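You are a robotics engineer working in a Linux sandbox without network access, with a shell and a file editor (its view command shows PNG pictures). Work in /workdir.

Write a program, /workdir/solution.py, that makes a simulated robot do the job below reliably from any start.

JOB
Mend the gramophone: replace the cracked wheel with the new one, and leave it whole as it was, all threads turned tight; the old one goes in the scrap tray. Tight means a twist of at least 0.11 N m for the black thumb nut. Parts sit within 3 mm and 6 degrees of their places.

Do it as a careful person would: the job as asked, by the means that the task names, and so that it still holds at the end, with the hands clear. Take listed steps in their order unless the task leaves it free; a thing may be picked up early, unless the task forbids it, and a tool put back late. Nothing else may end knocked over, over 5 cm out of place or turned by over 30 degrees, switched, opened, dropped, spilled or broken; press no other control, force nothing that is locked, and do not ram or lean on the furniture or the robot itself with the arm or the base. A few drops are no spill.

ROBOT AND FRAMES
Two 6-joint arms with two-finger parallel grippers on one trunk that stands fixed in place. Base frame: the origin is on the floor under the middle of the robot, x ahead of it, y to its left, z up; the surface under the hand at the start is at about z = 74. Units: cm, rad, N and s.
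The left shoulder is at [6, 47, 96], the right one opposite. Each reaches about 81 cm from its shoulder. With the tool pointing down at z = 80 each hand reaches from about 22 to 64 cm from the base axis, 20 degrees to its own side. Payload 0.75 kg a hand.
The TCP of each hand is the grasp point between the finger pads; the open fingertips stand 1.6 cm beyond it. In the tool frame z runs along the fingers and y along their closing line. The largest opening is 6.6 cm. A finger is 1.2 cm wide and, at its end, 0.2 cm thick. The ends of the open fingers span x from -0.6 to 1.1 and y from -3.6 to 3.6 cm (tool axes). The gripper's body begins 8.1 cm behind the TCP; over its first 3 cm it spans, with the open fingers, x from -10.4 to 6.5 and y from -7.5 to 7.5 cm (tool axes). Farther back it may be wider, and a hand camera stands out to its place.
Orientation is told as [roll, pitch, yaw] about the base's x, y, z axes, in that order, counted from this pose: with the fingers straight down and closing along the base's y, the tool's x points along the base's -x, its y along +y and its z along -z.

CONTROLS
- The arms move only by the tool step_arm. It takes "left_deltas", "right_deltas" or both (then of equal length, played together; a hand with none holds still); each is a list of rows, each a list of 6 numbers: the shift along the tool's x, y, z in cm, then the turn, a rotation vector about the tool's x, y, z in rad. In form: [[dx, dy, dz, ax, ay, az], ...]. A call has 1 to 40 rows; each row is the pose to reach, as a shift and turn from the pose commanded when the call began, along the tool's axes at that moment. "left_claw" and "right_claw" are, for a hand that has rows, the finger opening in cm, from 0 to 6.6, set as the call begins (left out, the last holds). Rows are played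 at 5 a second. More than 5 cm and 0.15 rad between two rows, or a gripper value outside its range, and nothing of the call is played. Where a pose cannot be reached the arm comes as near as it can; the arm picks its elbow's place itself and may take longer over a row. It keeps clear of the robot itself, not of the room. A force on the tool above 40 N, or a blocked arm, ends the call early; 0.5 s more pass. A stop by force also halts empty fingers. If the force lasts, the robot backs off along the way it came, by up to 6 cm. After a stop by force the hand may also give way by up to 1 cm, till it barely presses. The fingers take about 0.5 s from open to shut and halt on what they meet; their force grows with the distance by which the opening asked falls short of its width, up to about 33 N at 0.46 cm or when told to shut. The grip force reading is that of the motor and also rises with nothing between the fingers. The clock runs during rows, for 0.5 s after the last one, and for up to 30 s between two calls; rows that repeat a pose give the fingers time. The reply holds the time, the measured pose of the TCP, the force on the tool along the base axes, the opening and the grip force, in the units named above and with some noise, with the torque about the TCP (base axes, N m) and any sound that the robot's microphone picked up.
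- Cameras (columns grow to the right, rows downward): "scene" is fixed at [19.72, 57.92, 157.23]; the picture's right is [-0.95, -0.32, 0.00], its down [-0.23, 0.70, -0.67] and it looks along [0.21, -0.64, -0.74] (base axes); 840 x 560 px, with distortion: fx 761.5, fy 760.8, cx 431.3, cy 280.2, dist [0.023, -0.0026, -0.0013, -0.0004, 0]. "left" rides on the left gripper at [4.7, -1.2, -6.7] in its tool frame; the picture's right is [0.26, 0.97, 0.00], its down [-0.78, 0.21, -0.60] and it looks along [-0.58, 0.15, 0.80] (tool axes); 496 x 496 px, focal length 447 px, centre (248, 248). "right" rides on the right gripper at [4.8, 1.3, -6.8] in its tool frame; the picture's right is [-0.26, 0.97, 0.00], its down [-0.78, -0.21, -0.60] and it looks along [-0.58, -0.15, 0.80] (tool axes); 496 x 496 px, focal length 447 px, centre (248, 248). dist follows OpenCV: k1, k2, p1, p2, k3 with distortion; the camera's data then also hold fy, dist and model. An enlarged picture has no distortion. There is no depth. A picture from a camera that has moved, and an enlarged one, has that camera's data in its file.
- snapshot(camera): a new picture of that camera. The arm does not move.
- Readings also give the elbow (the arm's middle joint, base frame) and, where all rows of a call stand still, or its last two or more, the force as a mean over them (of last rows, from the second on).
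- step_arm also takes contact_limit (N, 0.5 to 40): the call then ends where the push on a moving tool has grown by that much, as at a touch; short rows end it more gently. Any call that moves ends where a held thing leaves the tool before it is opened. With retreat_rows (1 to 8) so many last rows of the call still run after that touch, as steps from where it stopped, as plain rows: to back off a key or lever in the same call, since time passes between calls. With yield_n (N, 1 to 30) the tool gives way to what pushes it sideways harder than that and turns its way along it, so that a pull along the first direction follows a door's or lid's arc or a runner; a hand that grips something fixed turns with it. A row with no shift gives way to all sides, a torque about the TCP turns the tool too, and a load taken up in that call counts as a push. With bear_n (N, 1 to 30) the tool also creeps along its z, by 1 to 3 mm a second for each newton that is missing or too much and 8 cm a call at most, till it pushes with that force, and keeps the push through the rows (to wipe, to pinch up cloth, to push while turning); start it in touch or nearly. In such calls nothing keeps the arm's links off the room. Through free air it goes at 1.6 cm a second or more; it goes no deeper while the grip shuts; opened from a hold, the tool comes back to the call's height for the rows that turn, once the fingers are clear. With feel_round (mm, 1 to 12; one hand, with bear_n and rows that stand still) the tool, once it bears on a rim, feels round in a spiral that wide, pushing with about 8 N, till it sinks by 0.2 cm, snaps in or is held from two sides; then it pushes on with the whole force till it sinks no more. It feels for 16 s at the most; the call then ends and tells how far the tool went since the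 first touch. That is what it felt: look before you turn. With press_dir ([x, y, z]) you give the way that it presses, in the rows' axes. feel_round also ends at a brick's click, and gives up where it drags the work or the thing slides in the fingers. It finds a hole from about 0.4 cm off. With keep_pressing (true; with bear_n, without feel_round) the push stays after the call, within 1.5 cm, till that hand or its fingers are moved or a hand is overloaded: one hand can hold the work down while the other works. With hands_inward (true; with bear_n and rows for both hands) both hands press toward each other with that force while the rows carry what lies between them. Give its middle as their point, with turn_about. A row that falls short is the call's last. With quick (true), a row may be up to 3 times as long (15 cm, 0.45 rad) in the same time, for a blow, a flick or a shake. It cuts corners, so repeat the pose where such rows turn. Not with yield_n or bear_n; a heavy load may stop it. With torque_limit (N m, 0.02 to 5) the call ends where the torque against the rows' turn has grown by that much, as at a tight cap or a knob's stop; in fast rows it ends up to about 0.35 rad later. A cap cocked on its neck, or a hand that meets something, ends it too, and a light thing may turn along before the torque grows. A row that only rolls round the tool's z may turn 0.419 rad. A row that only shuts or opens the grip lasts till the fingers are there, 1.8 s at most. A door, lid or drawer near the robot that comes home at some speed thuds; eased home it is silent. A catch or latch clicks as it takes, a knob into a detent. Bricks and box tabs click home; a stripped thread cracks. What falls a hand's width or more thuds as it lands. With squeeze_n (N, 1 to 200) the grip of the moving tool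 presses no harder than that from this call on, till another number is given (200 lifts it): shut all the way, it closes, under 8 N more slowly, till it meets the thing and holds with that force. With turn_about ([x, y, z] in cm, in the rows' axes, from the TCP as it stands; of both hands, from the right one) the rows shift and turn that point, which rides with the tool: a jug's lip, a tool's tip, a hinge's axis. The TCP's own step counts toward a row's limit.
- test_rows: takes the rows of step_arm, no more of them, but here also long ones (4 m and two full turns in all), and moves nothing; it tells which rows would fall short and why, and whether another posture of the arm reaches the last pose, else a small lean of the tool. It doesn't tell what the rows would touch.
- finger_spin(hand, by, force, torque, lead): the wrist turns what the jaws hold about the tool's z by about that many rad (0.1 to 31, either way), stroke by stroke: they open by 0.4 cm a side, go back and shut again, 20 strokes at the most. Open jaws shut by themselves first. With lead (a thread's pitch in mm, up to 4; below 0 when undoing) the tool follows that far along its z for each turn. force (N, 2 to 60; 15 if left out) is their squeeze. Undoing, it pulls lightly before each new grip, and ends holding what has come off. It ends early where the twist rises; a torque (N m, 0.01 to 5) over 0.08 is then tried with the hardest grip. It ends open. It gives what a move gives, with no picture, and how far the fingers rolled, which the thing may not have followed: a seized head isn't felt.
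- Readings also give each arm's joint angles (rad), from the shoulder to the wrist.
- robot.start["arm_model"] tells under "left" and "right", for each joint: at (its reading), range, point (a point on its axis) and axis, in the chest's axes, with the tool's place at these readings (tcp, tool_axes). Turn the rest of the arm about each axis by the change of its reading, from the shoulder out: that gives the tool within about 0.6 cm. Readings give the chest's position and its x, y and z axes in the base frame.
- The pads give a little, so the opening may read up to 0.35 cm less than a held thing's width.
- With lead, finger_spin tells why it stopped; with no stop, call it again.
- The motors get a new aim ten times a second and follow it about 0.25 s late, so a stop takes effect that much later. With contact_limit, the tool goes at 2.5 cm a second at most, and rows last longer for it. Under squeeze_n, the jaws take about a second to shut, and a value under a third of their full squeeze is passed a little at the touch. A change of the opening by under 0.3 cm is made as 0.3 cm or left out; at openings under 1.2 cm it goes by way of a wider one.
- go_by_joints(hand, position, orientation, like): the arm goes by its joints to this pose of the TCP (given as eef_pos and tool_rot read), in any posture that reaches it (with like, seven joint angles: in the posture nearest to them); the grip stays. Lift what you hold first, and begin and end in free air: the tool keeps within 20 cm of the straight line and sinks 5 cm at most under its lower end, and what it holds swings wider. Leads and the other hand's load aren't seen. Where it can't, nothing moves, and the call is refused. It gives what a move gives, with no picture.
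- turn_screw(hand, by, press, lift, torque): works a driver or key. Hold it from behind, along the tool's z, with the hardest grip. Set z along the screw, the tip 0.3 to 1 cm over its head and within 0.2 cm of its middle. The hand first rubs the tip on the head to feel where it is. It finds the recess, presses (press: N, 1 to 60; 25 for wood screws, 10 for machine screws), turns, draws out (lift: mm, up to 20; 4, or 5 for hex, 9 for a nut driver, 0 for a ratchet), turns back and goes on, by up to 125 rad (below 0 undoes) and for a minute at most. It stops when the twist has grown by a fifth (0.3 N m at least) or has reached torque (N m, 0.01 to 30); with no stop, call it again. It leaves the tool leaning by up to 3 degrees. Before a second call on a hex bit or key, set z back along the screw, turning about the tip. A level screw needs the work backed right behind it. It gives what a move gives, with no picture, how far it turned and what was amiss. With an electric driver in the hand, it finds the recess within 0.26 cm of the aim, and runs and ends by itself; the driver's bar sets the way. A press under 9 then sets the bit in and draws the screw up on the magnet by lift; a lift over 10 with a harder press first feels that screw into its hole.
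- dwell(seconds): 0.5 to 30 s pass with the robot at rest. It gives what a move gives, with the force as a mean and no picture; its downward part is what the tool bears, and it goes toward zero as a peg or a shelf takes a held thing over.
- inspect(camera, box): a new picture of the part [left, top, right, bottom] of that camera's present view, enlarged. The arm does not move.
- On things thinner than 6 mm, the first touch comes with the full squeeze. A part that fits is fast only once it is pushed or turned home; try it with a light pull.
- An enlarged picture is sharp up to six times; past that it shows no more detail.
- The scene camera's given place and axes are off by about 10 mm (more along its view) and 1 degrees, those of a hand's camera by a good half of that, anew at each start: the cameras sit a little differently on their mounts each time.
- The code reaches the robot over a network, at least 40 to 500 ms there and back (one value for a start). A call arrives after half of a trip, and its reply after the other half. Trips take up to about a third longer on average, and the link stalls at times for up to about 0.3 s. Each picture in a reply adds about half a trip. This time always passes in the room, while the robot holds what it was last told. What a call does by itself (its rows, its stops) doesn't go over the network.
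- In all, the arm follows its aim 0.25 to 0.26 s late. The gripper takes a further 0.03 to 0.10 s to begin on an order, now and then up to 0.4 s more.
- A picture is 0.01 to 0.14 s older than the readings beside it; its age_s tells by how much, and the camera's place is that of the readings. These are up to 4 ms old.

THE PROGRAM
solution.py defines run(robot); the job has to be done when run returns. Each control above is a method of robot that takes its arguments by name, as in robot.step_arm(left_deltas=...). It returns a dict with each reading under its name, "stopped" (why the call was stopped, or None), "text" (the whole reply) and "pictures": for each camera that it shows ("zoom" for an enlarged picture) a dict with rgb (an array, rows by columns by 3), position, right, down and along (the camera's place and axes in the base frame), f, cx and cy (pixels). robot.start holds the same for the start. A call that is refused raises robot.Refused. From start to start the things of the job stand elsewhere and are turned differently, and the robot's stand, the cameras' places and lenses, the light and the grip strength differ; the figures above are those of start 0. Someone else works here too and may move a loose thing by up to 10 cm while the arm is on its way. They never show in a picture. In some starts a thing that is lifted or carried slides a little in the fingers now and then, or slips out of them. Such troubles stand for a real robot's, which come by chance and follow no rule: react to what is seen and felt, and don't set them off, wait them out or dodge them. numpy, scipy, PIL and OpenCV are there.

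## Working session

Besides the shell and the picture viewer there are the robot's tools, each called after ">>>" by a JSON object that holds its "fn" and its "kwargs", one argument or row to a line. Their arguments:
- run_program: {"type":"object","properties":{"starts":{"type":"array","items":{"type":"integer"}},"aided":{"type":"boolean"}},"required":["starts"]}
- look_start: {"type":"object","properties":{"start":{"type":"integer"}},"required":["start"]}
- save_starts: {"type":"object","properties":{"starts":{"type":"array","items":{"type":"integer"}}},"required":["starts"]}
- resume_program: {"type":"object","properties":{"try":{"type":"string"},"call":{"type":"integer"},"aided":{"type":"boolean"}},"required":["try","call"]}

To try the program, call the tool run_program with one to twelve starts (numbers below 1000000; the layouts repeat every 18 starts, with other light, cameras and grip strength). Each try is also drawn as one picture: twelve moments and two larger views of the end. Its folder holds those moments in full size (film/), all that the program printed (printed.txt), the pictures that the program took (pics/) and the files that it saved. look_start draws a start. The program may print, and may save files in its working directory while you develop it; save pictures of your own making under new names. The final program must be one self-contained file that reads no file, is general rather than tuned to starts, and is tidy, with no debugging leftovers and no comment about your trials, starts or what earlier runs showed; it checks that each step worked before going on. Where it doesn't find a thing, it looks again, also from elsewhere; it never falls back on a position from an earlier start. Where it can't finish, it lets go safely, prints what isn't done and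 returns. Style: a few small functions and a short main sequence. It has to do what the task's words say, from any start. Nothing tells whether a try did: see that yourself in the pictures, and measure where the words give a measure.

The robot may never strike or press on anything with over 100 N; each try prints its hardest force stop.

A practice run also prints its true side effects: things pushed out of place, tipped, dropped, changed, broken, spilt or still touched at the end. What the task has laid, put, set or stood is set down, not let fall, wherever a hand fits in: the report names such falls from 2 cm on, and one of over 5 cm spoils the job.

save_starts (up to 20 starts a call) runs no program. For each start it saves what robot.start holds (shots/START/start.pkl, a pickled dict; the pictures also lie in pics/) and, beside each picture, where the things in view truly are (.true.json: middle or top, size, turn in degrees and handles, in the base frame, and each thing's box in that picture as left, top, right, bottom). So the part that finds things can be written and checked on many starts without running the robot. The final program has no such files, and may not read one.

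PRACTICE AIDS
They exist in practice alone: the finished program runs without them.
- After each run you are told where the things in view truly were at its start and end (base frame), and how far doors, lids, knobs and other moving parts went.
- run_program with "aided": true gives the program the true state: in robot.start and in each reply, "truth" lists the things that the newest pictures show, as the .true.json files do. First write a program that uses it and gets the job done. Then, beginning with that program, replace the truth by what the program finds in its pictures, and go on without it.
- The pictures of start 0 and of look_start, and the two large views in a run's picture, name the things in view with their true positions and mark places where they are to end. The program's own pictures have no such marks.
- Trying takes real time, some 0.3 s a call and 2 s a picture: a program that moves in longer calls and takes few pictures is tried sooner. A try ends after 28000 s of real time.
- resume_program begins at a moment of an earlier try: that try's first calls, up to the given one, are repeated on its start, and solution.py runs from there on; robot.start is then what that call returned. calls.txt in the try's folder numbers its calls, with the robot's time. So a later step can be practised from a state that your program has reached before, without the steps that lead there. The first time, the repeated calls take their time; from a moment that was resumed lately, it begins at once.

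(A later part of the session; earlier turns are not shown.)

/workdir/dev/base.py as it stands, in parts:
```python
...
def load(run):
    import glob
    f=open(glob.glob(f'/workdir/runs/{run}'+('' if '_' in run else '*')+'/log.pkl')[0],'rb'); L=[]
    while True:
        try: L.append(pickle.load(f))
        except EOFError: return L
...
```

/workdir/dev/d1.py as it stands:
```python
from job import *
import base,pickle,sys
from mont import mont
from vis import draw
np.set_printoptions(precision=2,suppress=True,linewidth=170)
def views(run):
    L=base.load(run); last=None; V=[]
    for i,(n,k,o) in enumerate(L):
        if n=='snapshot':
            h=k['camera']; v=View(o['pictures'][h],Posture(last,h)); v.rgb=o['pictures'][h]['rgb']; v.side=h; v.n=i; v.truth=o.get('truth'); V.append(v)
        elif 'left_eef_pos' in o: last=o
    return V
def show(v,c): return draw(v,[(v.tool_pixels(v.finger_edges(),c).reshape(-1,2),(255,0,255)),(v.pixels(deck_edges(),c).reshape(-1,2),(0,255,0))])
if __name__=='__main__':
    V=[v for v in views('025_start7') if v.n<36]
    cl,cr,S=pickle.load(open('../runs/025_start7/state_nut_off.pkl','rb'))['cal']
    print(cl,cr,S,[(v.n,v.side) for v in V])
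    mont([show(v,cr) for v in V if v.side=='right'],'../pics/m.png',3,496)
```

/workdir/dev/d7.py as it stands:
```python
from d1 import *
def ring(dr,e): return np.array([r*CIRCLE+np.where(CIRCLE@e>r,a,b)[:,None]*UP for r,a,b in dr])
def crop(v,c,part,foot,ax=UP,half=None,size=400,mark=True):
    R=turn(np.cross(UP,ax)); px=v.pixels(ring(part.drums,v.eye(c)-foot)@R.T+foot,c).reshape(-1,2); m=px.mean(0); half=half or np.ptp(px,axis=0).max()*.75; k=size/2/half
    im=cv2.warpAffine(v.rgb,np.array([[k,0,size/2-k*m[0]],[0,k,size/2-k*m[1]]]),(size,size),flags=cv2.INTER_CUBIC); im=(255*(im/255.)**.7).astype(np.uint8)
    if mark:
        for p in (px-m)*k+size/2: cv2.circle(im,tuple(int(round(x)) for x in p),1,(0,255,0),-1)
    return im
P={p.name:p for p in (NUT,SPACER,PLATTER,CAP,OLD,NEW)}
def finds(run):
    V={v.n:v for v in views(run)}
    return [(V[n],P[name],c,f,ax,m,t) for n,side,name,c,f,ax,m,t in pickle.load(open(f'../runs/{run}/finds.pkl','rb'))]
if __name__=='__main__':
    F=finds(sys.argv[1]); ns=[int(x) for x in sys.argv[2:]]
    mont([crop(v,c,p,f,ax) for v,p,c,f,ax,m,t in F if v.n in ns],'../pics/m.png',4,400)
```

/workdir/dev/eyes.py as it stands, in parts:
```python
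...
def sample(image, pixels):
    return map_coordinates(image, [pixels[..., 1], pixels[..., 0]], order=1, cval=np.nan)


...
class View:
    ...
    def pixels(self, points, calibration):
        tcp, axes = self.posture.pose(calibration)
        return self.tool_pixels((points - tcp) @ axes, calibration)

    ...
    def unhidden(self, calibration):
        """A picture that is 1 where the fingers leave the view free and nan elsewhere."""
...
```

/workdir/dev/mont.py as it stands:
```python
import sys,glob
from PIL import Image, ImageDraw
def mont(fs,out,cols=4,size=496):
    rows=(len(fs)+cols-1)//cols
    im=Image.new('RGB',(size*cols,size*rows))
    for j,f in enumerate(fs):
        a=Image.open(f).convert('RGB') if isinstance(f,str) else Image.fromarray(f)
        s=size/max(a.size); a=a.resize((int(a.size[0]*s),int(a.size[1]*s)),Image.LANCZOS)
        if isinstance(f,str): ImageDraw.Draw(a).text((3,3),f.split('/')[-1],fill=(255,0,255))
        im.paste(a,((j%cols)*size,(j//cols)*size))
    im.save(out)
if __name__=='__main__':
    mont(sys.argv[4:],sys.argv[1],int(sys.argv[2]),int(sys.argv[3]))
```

>>> {"fn": "run_program", "kwargs": {
  "starts": [116,117,118,119,120,121,122,123],
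  "aided": true
}}

```text
start 116: the program ran to its end; ended at 296 s after 180 calls; force stops 0; side effects: none; picture: runs/033_start116/film.png
truly, at the start (base frame, cm): new wheel middle [42.8, -17.2, 75.4], turned -48.0 degrees; gramophone platter middle [48.5, 15.5, 82.6], turned -90.0 degrees; brass spacer middle [48.5, 15.5, 85.2], turned -90.0 degrees; black thumb nut middle [48.5, 15.5, 86.7], turned -90.0 degrees; scrap tray inside top [56.0, -15.4, 74.4], turned -119.0 degrees; spares board middle [39.9, -12.5, 74.4], turned -91.0 degrees; scrap tray middle [56.0, -15.4, 75.5], turned -119.0 degrees; red portable gramophone middle [48.5, 13.0, 80.4], turned -90.0 degrees
truly, at the end (base frame, cm): new wheel middle [42.8, -17.2, 75.4], turned -48.0 degrees; gramophone platter middle [48.5, 15.5, 82.6], turned -90.0 degrees; brass spacer middle [48.5, 15.5, 85.2], turned -90.0 degrees; black thumb nut middle [47.9, 18.2, 84.7], turned -159.0 degrees; scrap tray inside top [56.0, -15.4, 74.4], turned -119.0 degrees; spares board middle [39.9, -12.5, 74.4], turned -91.0 degrees; scrap tray middle [56.0, -15.4, 75.5], turned -119.0 degrees; red portable gramophone middle [48.5, 13.0, 80.4], turned -90.0 degrees; small yellow t-shirt middle [56.0, 59.2, 77.0], its own corners (two of the hem, then the upper outer ends) [[50.6, 57.6, 74.1], [51.8, 63.8, 74.1], [54.2, 68.8, 74.1], [60.5, 57.4, 74.1]], the middle of its top edge [54.8, 64.3, 77.3], 21% lying open; gramophone leaflet middle [75.1, 17.6, 87.3], turned -99.0 degrees
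FAILED take the thumb nut off
end 180 295.5

start 117: the program ran to its end; ended at 449 s after 251 calls; force stops 0; side effects: none; picture: runs/033_start117/film.png
truly, at the start (base frame, cm): new wheel middle [31.2, -22.4, 75.4], turned 111.0 degrees; gramophone platter middle [43.5, 10.5, 82.6], turned -90.0 degrees; brass spacer middle [43.5, 10.5, 85.2], turned -90.0 degrees; black thumb nut middle [43.5, 10.5, 86.7], turned -90.0 degrees; scrap tray inside top [49.2, -16.8, 74.4], turned -100.0 degrees; red portable gramophone middle [43.5, 8.0, 80.4], turned -90.0 degrees; spares board middle [34.9, -22.3, 74.4], turned -79.0 degrees; gramophone leaflet middle [67.4, 6.1, 87.3], turned -89.0 degrees; scrap tray middle [49.2, -16.8, 75.5], turned -100.0 degrees
truly, at the end (base frame, cm): new wheel middle [31.2, -22.4, 75.4], turned 111.0 degrees; gramophone platter middle [45.1, 32.9, 76.0], turned -90.0 degrees; white retaining cap middle [38.2, 17.3, 80.6], turned -77.0 degrees; cracked wheel middle [39.7, 14.3, 80.8], turned -88.0 degrees; scrap tray inside top [49.2, -16.8, 74.4], turned -100.0 degrees; spares board middle [34.9, -22.3, 74.4], turned -79.0 degrees; scrap tray middle [49.2, -16.8, 75.5], turned -100.0 degrees; red portable gramophone middle [43.5, 8.0, 80.4], turned -90.0 degrees; gramophone leaflet middle [67.4, 6.1, 87.3], turned -89.0 degrees
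FAILED take the cap off
end 251 448.6

start 118: the program ran to its end; ended at 291 s after 147 calls; force stops 0; side effects: none; picture: runs/033_start118/film.png
truly, at the start (base frame, cm): new wheel middle [39.7, -23.0, 75.4], turned 73.0 degrees; gramophone platter middle [48.5, 10.5, 82.6], turned -90.0 degrees; brass spacer middle [48.5, 10.5, 85.2], turned -90.0 degrees; black thumb nut middle [48.5, 10.5, 86.7], turned -90.0 degrees; scrap tray inside top [53.4, -21.7, 74.4], turned -94.0 degrees; spares board middle [39.5, -18.4, 74.4], turned -116.0 degrees; red portable gramophone middle [48.5, 8.0, 80.4], turned -90.0 degrees; scrap tray middle [53.4, -21.7, 75.5], turned -94.0 degrees
truly, at the end (base frame, cm): new wheel middle [39.7, -23.0, 75.4], turned 73.0 degrees; gramophone platter middle [48.5, 10.4, 82.6], turned -90.0 degrees; brass spacer middle [42.1, 22.6, 74.6], turned -71.0 degrees; scrap tray inside top [53.4, -21.7, 74.4], turned -94.0 degrees; spares board middle [39.5, -18.4, 74.4], turned -116.0 degrees; scrap tray middle [53.4, -21.7, 75.5], turned -94.0 degrees; light tent light switch middle [44.4, -54.0, 84.3], turned to -10.0 degrees (shut -10.0, open 10.0); red portable gramophone middle [48.5, 7.9, 80.4], turned -90.0 degrees; gramophone leaflet middle [76.4, 12.9, 87.3], turned -81.0 degrees
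truly, parts that move: light tent light switch turns from -10 (shut) to 10 (open) degrees: -10 at the start, -10 to -10 on the way, -10 at the end
FAILED take the spacer off
end 147 291.2

start 119: the program ran to its end; ended at 926 s after 498 calls; force stops 1, the hardest at 40 N; side effects: none; picture: runs/033_start119/film.png
truly, at the start (base frame, cm): new wheel middle [37.4, -15.1, 75.4], turned -98.0 degrees; gramophone platter middle [43.5, 15.5, 82.6], turned -90.0 degrees; brass spacer middle [43.5, 15.5, 85.2], turned -90.0 degrees; black thumb nut middle [43.5, 15.5, 86.7], turned -90.0 degrees; scrap tray inside top [49.6, -16.4, 74.4], turned -85.0 degrees; red portable gramophone middle [43.5, 13.0, 80.4], turned -90.0 degrees; spares board middle [32.7, -12.7, 74.4], turned -85.0 degrees; scrap tray middle [49.6, -16.4, 75.5], turned -85.0 degrees; gramophone leaflet middle [70.5, 2.7, 87.3], turned -80.0 degrees
truly, at the end (base frame, cm): new wheel middle [39.6, 19.4, 80.8], turned -149.0 degrees; gramophone platter middle [45.6, 37.9, 76.0], turned -89.0 degrees; white retaining cap middle [29.5, 33.8, 74.6], turned 110.0 degrees; cracked wheel middle [49.7, -16.4, 74.9], turned -42.0 degrees; scrap tray inside top [49.6, -16.4, 74.4], turned -85.0 degrees; spares board middle [32.7, -12.7, 74.4], turned -85.0 degrees; scrap tray middle [49.6, -16.4, 75.5], turned -85.0 degrees; red portable gramophone middle [43.4, 13.1, 80.4], turned -90.0 degrees; small yellow t-shirt middle [51.0, 59.2, 77.0], its own corners (two of the hem, then the upper outer ends) [[45.6, 57.6, 74.1], [46.8, 63.8, 74.1], [49.2, 68.8, 74.1], [55.5, 57.4, 74.1]], the middle of its top edge [49.8, 64.3, 77.3], 21% lying open
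FAILED fit the cap
end 498 925.5

start 120: the program ran to its end; ended at 272 s after 175 calls; force stops 1, the hardest at 48 N; side effects: none; picture: runs/033_start120/film.png
truly, at the start (base frame, cm): new wheel middle [34.2, -11.2, 75.2], turned -18.0 degrees; gramophone platter middle [43.5, 10.5, 82.6], turned -90.0 degrees; brass spacer middle [43.5, 10.5, 85.2], turned -90.0 degrees; black thumb nut middle [43.5, 10.5, 86.7], turned -90.0 degrees; scrap tray inside top [48.4, -18.4, 74.4], turned -100.0 degrees; red portable gramophone middle [43.5, 8.0, 80.4], turned -90.0 degrees; spares board middle [33.5, -17.0, 74.4], turned -89.0 degrees; scrap tray middle [48.4, -18.4, 75.5], turned -100.0 degrees; gramophone leaflet middle [69.7, 14.5, 87.3], turned -100.0 degrees
truly, at the end (base frame, cm): new wheel middle [34.2, -11.2, 75.2], turned -18.0 degrees; gramophone platter middle [43.6, 10.3, 82.6], turned -97.0 degrees; brass spacer middle [43.6, 10.4, 85.2], turned -97.0 degrees; black thumb nut middle [39.6, 20.4, 80.8], turned -75.0 degrees; scrap tray inside top [48.4, -18.4, 74.4], turned -100.0 degrees; spares board middle [33.5, -17.0, 74.4], turned -89.0 degrees; scrap tray middle [48.4, -18.4, 75.5], turned -100.0 degrees; red portable gramophone middle [43.6, 7.9, 80.4], turned -90.0 degrees; small yellow t-shirt middle [51.0, 54.2, 77.0], its own corners (two of the hem, then the upper outer ends) [[45.6, 52.6, 74.1], [46.9, 58.8, 74.1], [49.2, 63.7, 74.1], [55.5, 52.4, 74.1]], the middle of its top edge [49.8, 59.3, 77.3], 21% lying open; gramophone leaflet middle [69.7, 14.5, 87.3], turned -100.0 degrees
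FAILED take the thumb nut off
end 175 272.0

start 121: the program ran to its end; ended at 936 s after 476 calls; force stops 0; side effects: none; picture: runs/033_start121/film.png
truly, at the start (base frame, cm): new wheel middle [33.3, -8.3, 75.4], turned -21.0 degrees; gramophone platter middle [43.5, 20.5, 82.6], turned -90.0 degrees; brass spacer middle [43.5, 20.5, 85.2], turned -90.0 degrees; black thumb nut middle [43.5, 20.5, 86.7], turned -90.0 degrees; scrap tray inside top [50.7, -4.8, 74.4], turned -81.0 degrees; red portable gramophone middle [43.5, 18.0, 80.4], turned -90.0 degrees; spares board middle [37.2, -10.3, 74.4], turned -85.0 degrees; scrap tray middle [50.7, -4.8, 75.5], turned -81.0 degrees; gramophone leaflet middle [71.1, 23.5, 87.3], turned -88.0 degrees; red top cross middle [63.9, 30.5, 138.9], turned -90.0 degrees
truly, at the end (base frame, cm): gramophone platter middle [43.4, 20.6, 82.6], turned -90.0 degrees; brass spacer middle [43.5, 20.5, 85.2], turned -92.0 degrees; black thumb nut middle [43.4, 20.6, 86.7], turned -93.0 degrees; cracked wheel middle [50.9, -4.9, 74.9], turned -38.0 degrees; scrap tray inside top [50.7, -4.8, 74.4], turned -81.0 degrees; spares board middle [37.3, -10.3, 74.4], turned -85.0 degrees; red portable gramophone middle [43.4, 18.1, 80.4], turned -90.0 degrees; scrap tray middle [50.7, -4.8, 75.5], turned -81.0 degrees; gramophone leaflet middle [71.1, 23.5, 87.3], turned -88.0 degrees; small yellow t-shirt middle [51.0, 64.2, 77.0], its own corners (two of the hem, then the upper outer ends) [[45.6, 62.6, 74.1], [46.9, 68.8, 74.1], [49.2, 73.7, 74.1], [55.5, 62.4, 74.1]], the middle of its top edge [49.9, 69.3, 77.3], 21% lying open; red top cross middle [63.9, 30.5, 138.9], turned -90.0 degrees
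end 476 935.5

start 122: the program ran to its end; ended at 408 s after 200 calls; force stops 0; side effects: none; picture: runs/033_start122/film.png
truly, at the start (base frame, cm): new wheel middle [35.2, -18.0, 75.4], turned 151.0 degrees; gramophone platter middle [48.5, 10.5, 82.6], turned -90.0 degrees; brass spacer middle [48.5, 10.5, 85.2], turned -90.0 degrees; black thumb nut middle [48.5, 10.5, 86.7], turned -90.0 degrees; scrap tray inside top [53.6, -14.2, 74.4], turned -80.0 degrees; spares board middle [39.2, -15.3, 74.4], turned -89.0 degrees; red portable gramophone middle [48.5, 8.0, 80.4], turned -90.0 degrees; scrap tray middle [53.6, -14.2, 75.5], turned -80.0 degrees
truly, at the end (base frame, cm): new wheel middle [35.2, -18.0, 75.4], turned 151.0 degrees; gramophone platter middle [48.5, 10.5, 82.6], turned -90.0 degrees; brass spacer middle [48.5, 10.5, 85.2], turned -90.0 degrees; black thumb nut middle [43.9, 27.7, 75.4], turned -110.0 degrees; scrap tray inside top [53.6, -14.2, 74.4], turned -80.0 degrees; spares board middle [39.2, -15.3, 74.4], turned -89.0 degrees; scrap tray middle [53.6, -14.2, 75.5], turned -80.0 degrees; red portable gramophone middle [48.5, 8.0, 80.4], turned -90.0 degrees; light tent light switch middle [44.4, -54.0, 84.3], turned to -10.0 degrees (shut -10.0, open 10.0); small yellow t-shirt middle [56.0, 54.2, 77.0], its own corners (two of the hem, then the upper outer ends) [[50.6, 52.6, 74.1], [51.8, 58.8, 74.1], [54.2, 63.8, 74.1], [60.5, 52.4, 74.1]], the middle of its top edge [54.8, 59.3, 77.3], 21% lying open; gramophone leaflet middle [76.9, 12.9, 87.3], turned -83.0 degrees
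truly, parts that move: light tent light switch turns from -10 (shut) to 10 (open) degrees: -10 at the start, -10 to -10 on the way, -10 at the end
FAILED take the thumb nut off
end 200 407.5

start 123: the program ran to its end; ended at 805 s after 429 calls; force stops 0; side effects: none; picture: runs/033_start123/film.png
truly, at the start (base frame, cm): new wheel middle [30.5, -14.7, 75.4], turned 98.0 degrees; gramophone platter middle [43.5, 10.5, 82.6], turned -90.0 degrees; brass spacer middle [43.5, 10.5, 85.2], turned -90.0 degrees; black thumb nut middle [43.5, 10.5, 86.7], turned -90.0 degrees; scrap tray inside top [50.6, -19.0, 74.4], turned -100.0 degrees; red portable gramophone middle [43.5, 8.0, 80.4], turned -90.0 degrees; spares board middle [32.6, -15.7, 74.4], turned -100.0 degrees; scrap tray middle [50.6, -19.0, 75.5], turned -100.0 degrees; gramophone leaflet middle [66.7, 14.2, 87.3], turned -92.0 degrees
truly, at the end (base frame, cm): new wheel middle [41.6, 14.7, 81.7], turned 58.0 degrees; gramophone platter middle [45.1, 33.1, 76.0], turned -90.0 degrees; brass spacer middle [30.5, 35.0, 74.6], turned -91.0 degrees; white retaining cap middle [29.8, 28.7, 74.6], turned -31.0 degrees; cracked wheel middle [50.6, -19.0, 74.9], turned -36.0 degrees; scrap tray inside top [50.8, -18.9, 74.4], turned -100.0 degrees; spares board middle [32.6, -15.6, 74.4], turned -100.0 degrees; scrap tray middle [50.8, -18.9, 75.5], turned -100.0 degrees; red portable gramophone middle [43.5, 8.0, 80.4], turned -90.0 degrees; small yellow t-shirt middle [51.0, 54.2, 77.0], its own corners (two of the hem, then the upper outer ends) [[45.6, 52.6, 74.1], [46.8, 58.8, 74.1], [49.2, 63.8, 74.1], [55.5, 52.4, 74.1]], the middle of its top edge [49.8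, 59.3, 77.3], 21% lying open; gramophone leaflet middle [66.7, 14.2, 87.3], turned -92.0 degrees
FAILED fit the new wheel
end 429 805.2
```

```bash
cd /workdir/runs; for d in 033_*; do echo $d; grep "DROP\|Trouble" $d/trace.txt | sed 's/  */ /g' | cut -c1-120; done
```

```text
033_start116
93 DROP thumb nut [-2.35 7.73 18.57] [-0.6 2.7 9.9] 90
94 Trouble: the thumb nut slipped out of the fingers
134 Trouble: the thumb nut is not to be seen
176 Trouble: the thumb nut is not to be seen
033_start117
105 DROP spacer [ 0.44 -0.19 16.54] [ 0. 0. 10.6] 0
106 Trouble: the spacer slipped out of the fingers
141 DROP platter [ 0.5 -0.24 15.3 ] [0. 0. 6.6] 0
142 Trouble: the platter slipped out of the fingers
194 DROP cap [-8.43 9.82 17.85] [-5.3 6.8 6. ] 0
195 Trouble: the cap slipped out of the fingers
219 Trouble: the fingers do not get down beside the cap
246 Trouble: the fingers do not get down beside the cap
033_start118
108 DROP spacer [-8.27 17.25 17.84] [-6.2 12.3 -0. ] 0
109 Trouble: the spacer slipped out of the fingers
125 Trouble: the fingers missed the spacer
142 Trouble: the fingers do not get down beside the spacer
033_start119
106 DROP spacer [-10.79 24.21 17.86] [-7.2 18.5 -0. ] 0
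107 Trouble: the spacer slipped out of the fingers
184 DROP cap [-8.41 9.5 17.33] [-5.9 9. 6. ] 180
185 Trouble: the cap slipped out of the fingers
236 DROP cracked wheel [-3.43 3.36 12.59] [-3.8 3.8 6.3] 0
237 Trouble: the cracked wheel slipped out of the fingers
281 DROP cracked wheel [-15.03 -8.97 6.25] [-14.9 -8.5 0. ] 0
282 Trouble: the cracked wheel slipped out of the fingers
402 Trouble: the cap does not go onto its pin
455 Trouble: the cap does not snap home
488 Trouble: the cap does not go onto its pin
033_start120
90 DROP thumb nut [-6.01 15.35 18.19] [-4.1 9.7 6. ] 0
91 Trouble: the thumb nut slipped out of the fingers
125 Trouble: the fingers do not get down beside the thumb nut
171 Trouble: the thumb nut is not to be seen
033_start121
228 DROP new wheel [-12.5 -21.54 15.95] [-13.5 -23.2 0. ] 180
229 Trouble: the new wheel slipped out of the fingers
308 DROP cap [-13.39 17.66 13.5 ] [nan nan nan] -1
309 Trouble: the cap slipped out of the fingers
033_start122
95 DROP thumb nut [-8.22 23.44 18.01] [-4.6 17.2 0.6] 90
96 Trouble: the thumb nut slipped out of the fingers
145 Trouble: the thumb nut is not to be seen
196 Trouble: the thumb nut is not to be seen
033_start123
91 DROP thumb nut [-9.37 25.97 18.33] [-7.9 20.5 -0. ] 0
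92 Trouble: the thumb nut slipped out of the fingers
187 DROP cap [-13.67 18.28 2.69] [-13.3 18. -0. ] 0
188 Trouble: the cap slipped out of the fingers
224 Trouble: the cracked wheel slipped out of the fingers
292 DROP new wheel [-13.61 -19.35 15.93] [-13.2 -25. 0.9] 0
293 Trouble: the new wheel slipped out of the fingers
339 DROP new wheel [-3.49 3.59 11.14] [-2.9 3.4 7.5] 41
340 Trouble: the new wheel slipped out of the fingers
383 Trouble: the new wheel is not to be seen
425 Trouble: the new wheel is not to be seen
```

```bash
cd /workdir/dev; grep -A4 -B2 "^224 Tr" ../runs/033_start123/trace.txt | cut -c1-120;  python - <<'E'
import base,numpy as np
L=base.load('033_start123')
for i in (221,222,223,224):
    n,k,o=L[i]; print(i,o['t'],len(k['left_deltas']),np.round(k['left_deltas'][-1],2),o['left_eef_pos'],o['left_width'],o['stopped'],[l for l in o['text'].splitlines() if 'heard' in l])
E
cat > e8.py <<'E'
from d7 import *
ims=[]
for a in sys.argv[1:]:
    run,n=a.split(':'); 
    for v,p,c,f,ax,m,t in finds(run):
        if v.n>=int(n) and not np.isnan(t[0]):
            px=v.pixels(t+.5*UP,c)
            if abs(px-248).max()<200 and not np.isnan(sample(v.unhidden(c),px[None])[0]) and np.linalg.norm(v.eye(c)-t)<24:
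                ims.append(crop(v,c,p,t,half=70 if p.width<4 else 110,mark=False)); break
mont(ims,'../pics/m.png',4,400)
E
python e8.py 033_start116:94 033_start117:195 033_start118:109 033_start119:185 033_start120:91 033_start121:229 033_start122:96 033_start123:340
```

```text
218 find cracked wheel [-3.82  3.74  6.14] err [-0.02 -0.06 -0.16] 0 0 0.57
223 take cracked wheel est [-0.01 -0.01 -0.  ] F[ 0.3 -0.1 -0.2] Tz0.0 w4.98  
224 Trouble: the cracked wheel slipped out of the fingers
232 deck [ 0.   -0.04 -0.   -0.  ] [43.5 10.5 74. ]
232 find cracked wheel [-3.79  3.95  6.51] err [0.11 0.05 0.21] 0 0 0.56
237 take cracked wheel est [-0. -0. -0.] F[ 0.6 -2.   0.1] Tz0.08 w4.98  
243 down cracked wheel est [-0.01 -0.04 -0.05] F[ 0.3 -1.1  6.5] Tz-0.05 w4.98  
221 439.9 3 [ 0.05 -0.12  0.81  0.01  0.01  0.  ] [40.04, 14.82, 84.68] 6.54 None []
222 441.6 4 [-0.15 -0.13  2.6   0.    0.    0.  ] [39.93, 14.79, 81.99] 6.54 None []
223 443.4 3 [0. 0. 0. 0. 0. 0.] [40.04, 14.71, 81.99] 4.98 None []
224 445.0 6 [ 0.11  0.15 -3.94  0.    0.    0.  ] [39.98, 14.71, 85.42] 0.0 stopped in row 5 (left hand): the held thing left the tool; the commanded pose is now the measured one []Traceback (most recent call last):
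  File "/workdir/dev/e8.py", line 5, in <module>
    for v,p,c,f,ax,m,t in finds(run):
                          ~~~~~^^^^^
  File "/workdir/dev/d7.py", line 11, in finds
    V={v.n:v for v in views(run)}
                      ~~~~~^^^^^
  File "/workdir/dev/d1.py", line 10, in views
    h=k['camera']; v=View(o['pictures'][h],Posture(last,h)); v.rgb=o['pictures'][h]['rgb']; v.side=h; v.n=i; v.truth=o.get('truth'); V.append(v)
                                           ~~~~~~~^^^^^^^^
  File "/workdir/dev/eyes.py", line 43, in __init__
    self.width = reply[side + "_width"]
                 ~~~~~^^^^^^^^^^^^^^^^^
KeyError: 'scene_width'
```

View /workdir/pics/m.png

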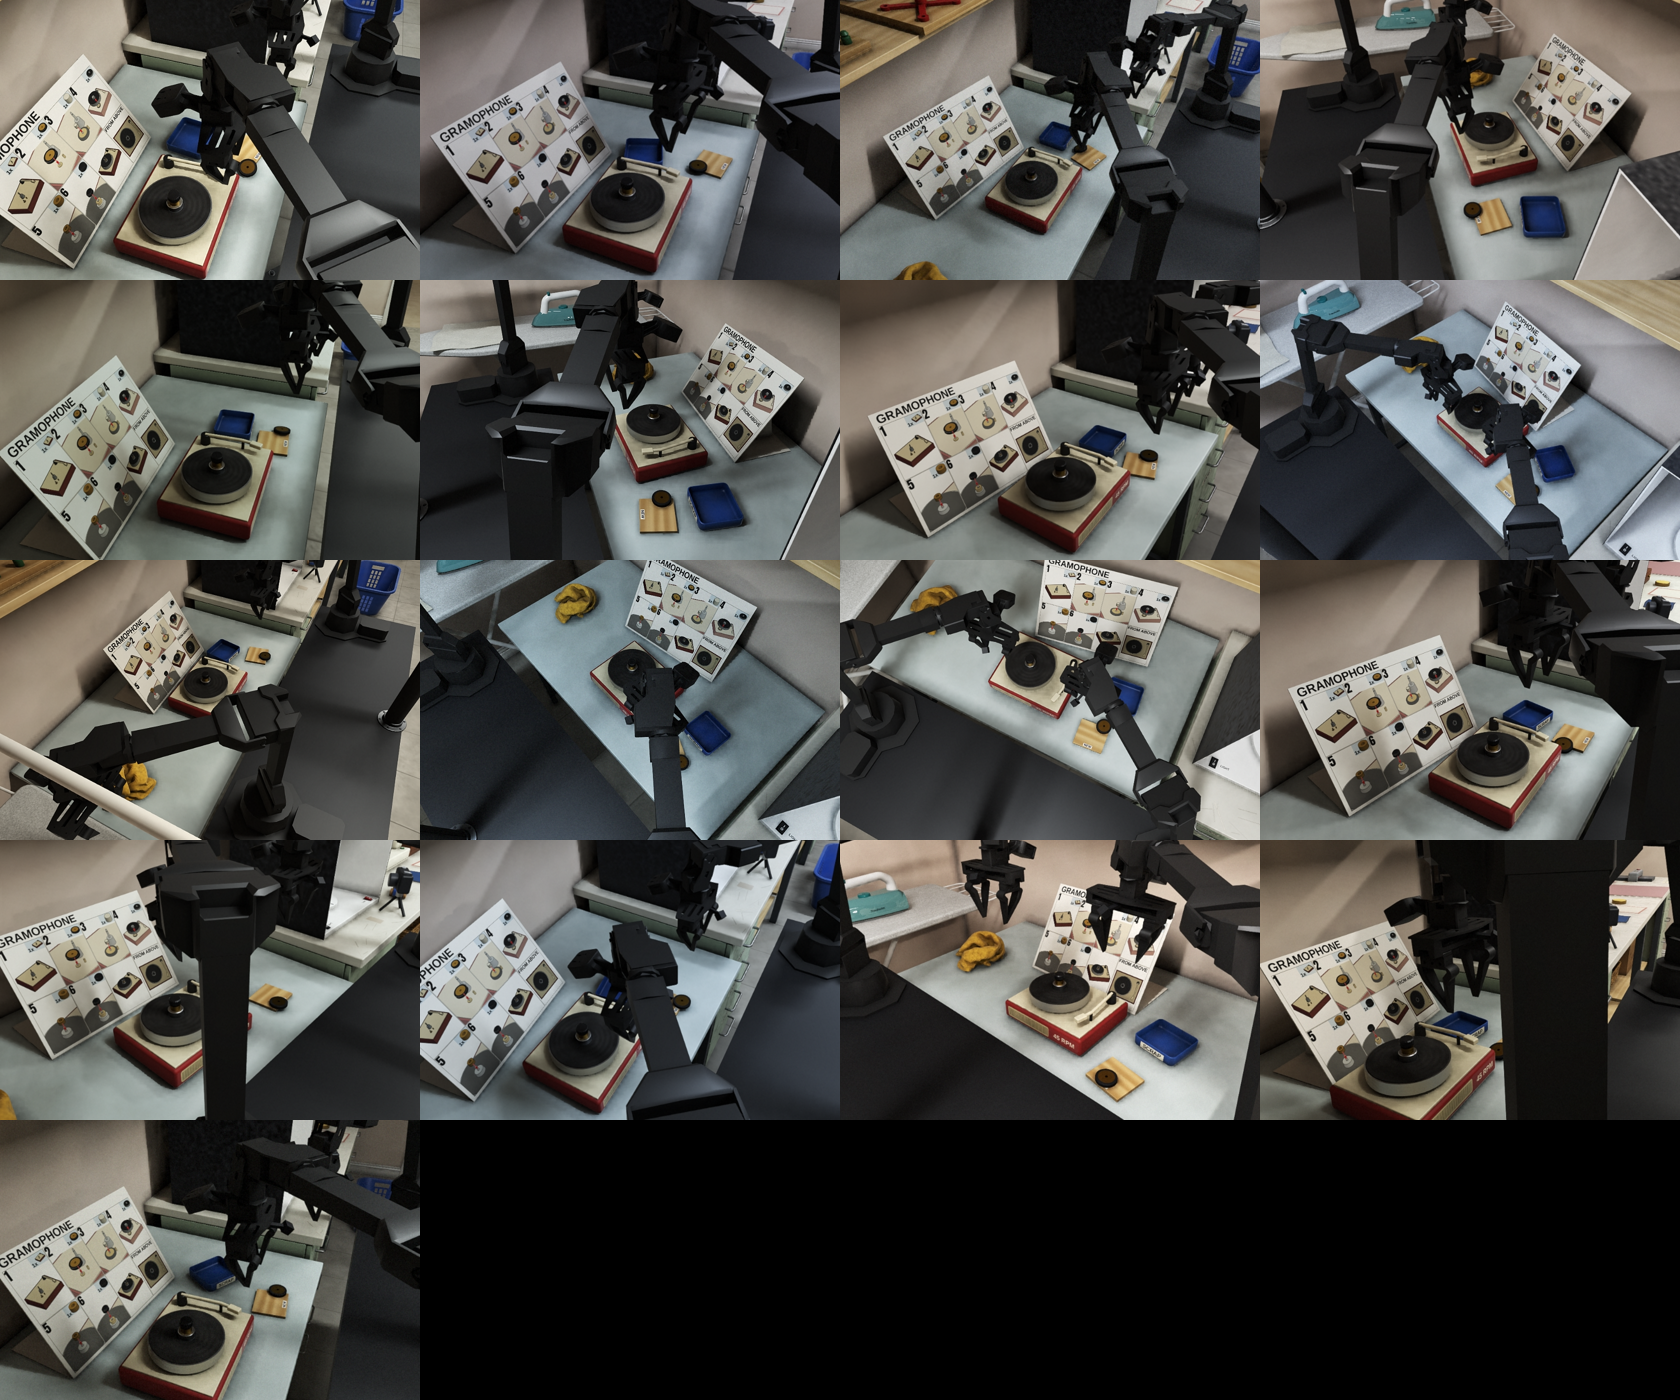

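```bash
cd /workdir/dev; sed -i "s/if n=='snapshot':/if n=='snapshot' and k['camera']!='scene':/" d1.py; python e8.py 033_start116:94 033_start117:195 033_start118:109 033_start119:185 033_start120:91 033_start121:229 033_start122:96 033_start123:340 && echo ok
```

```text
ok
```

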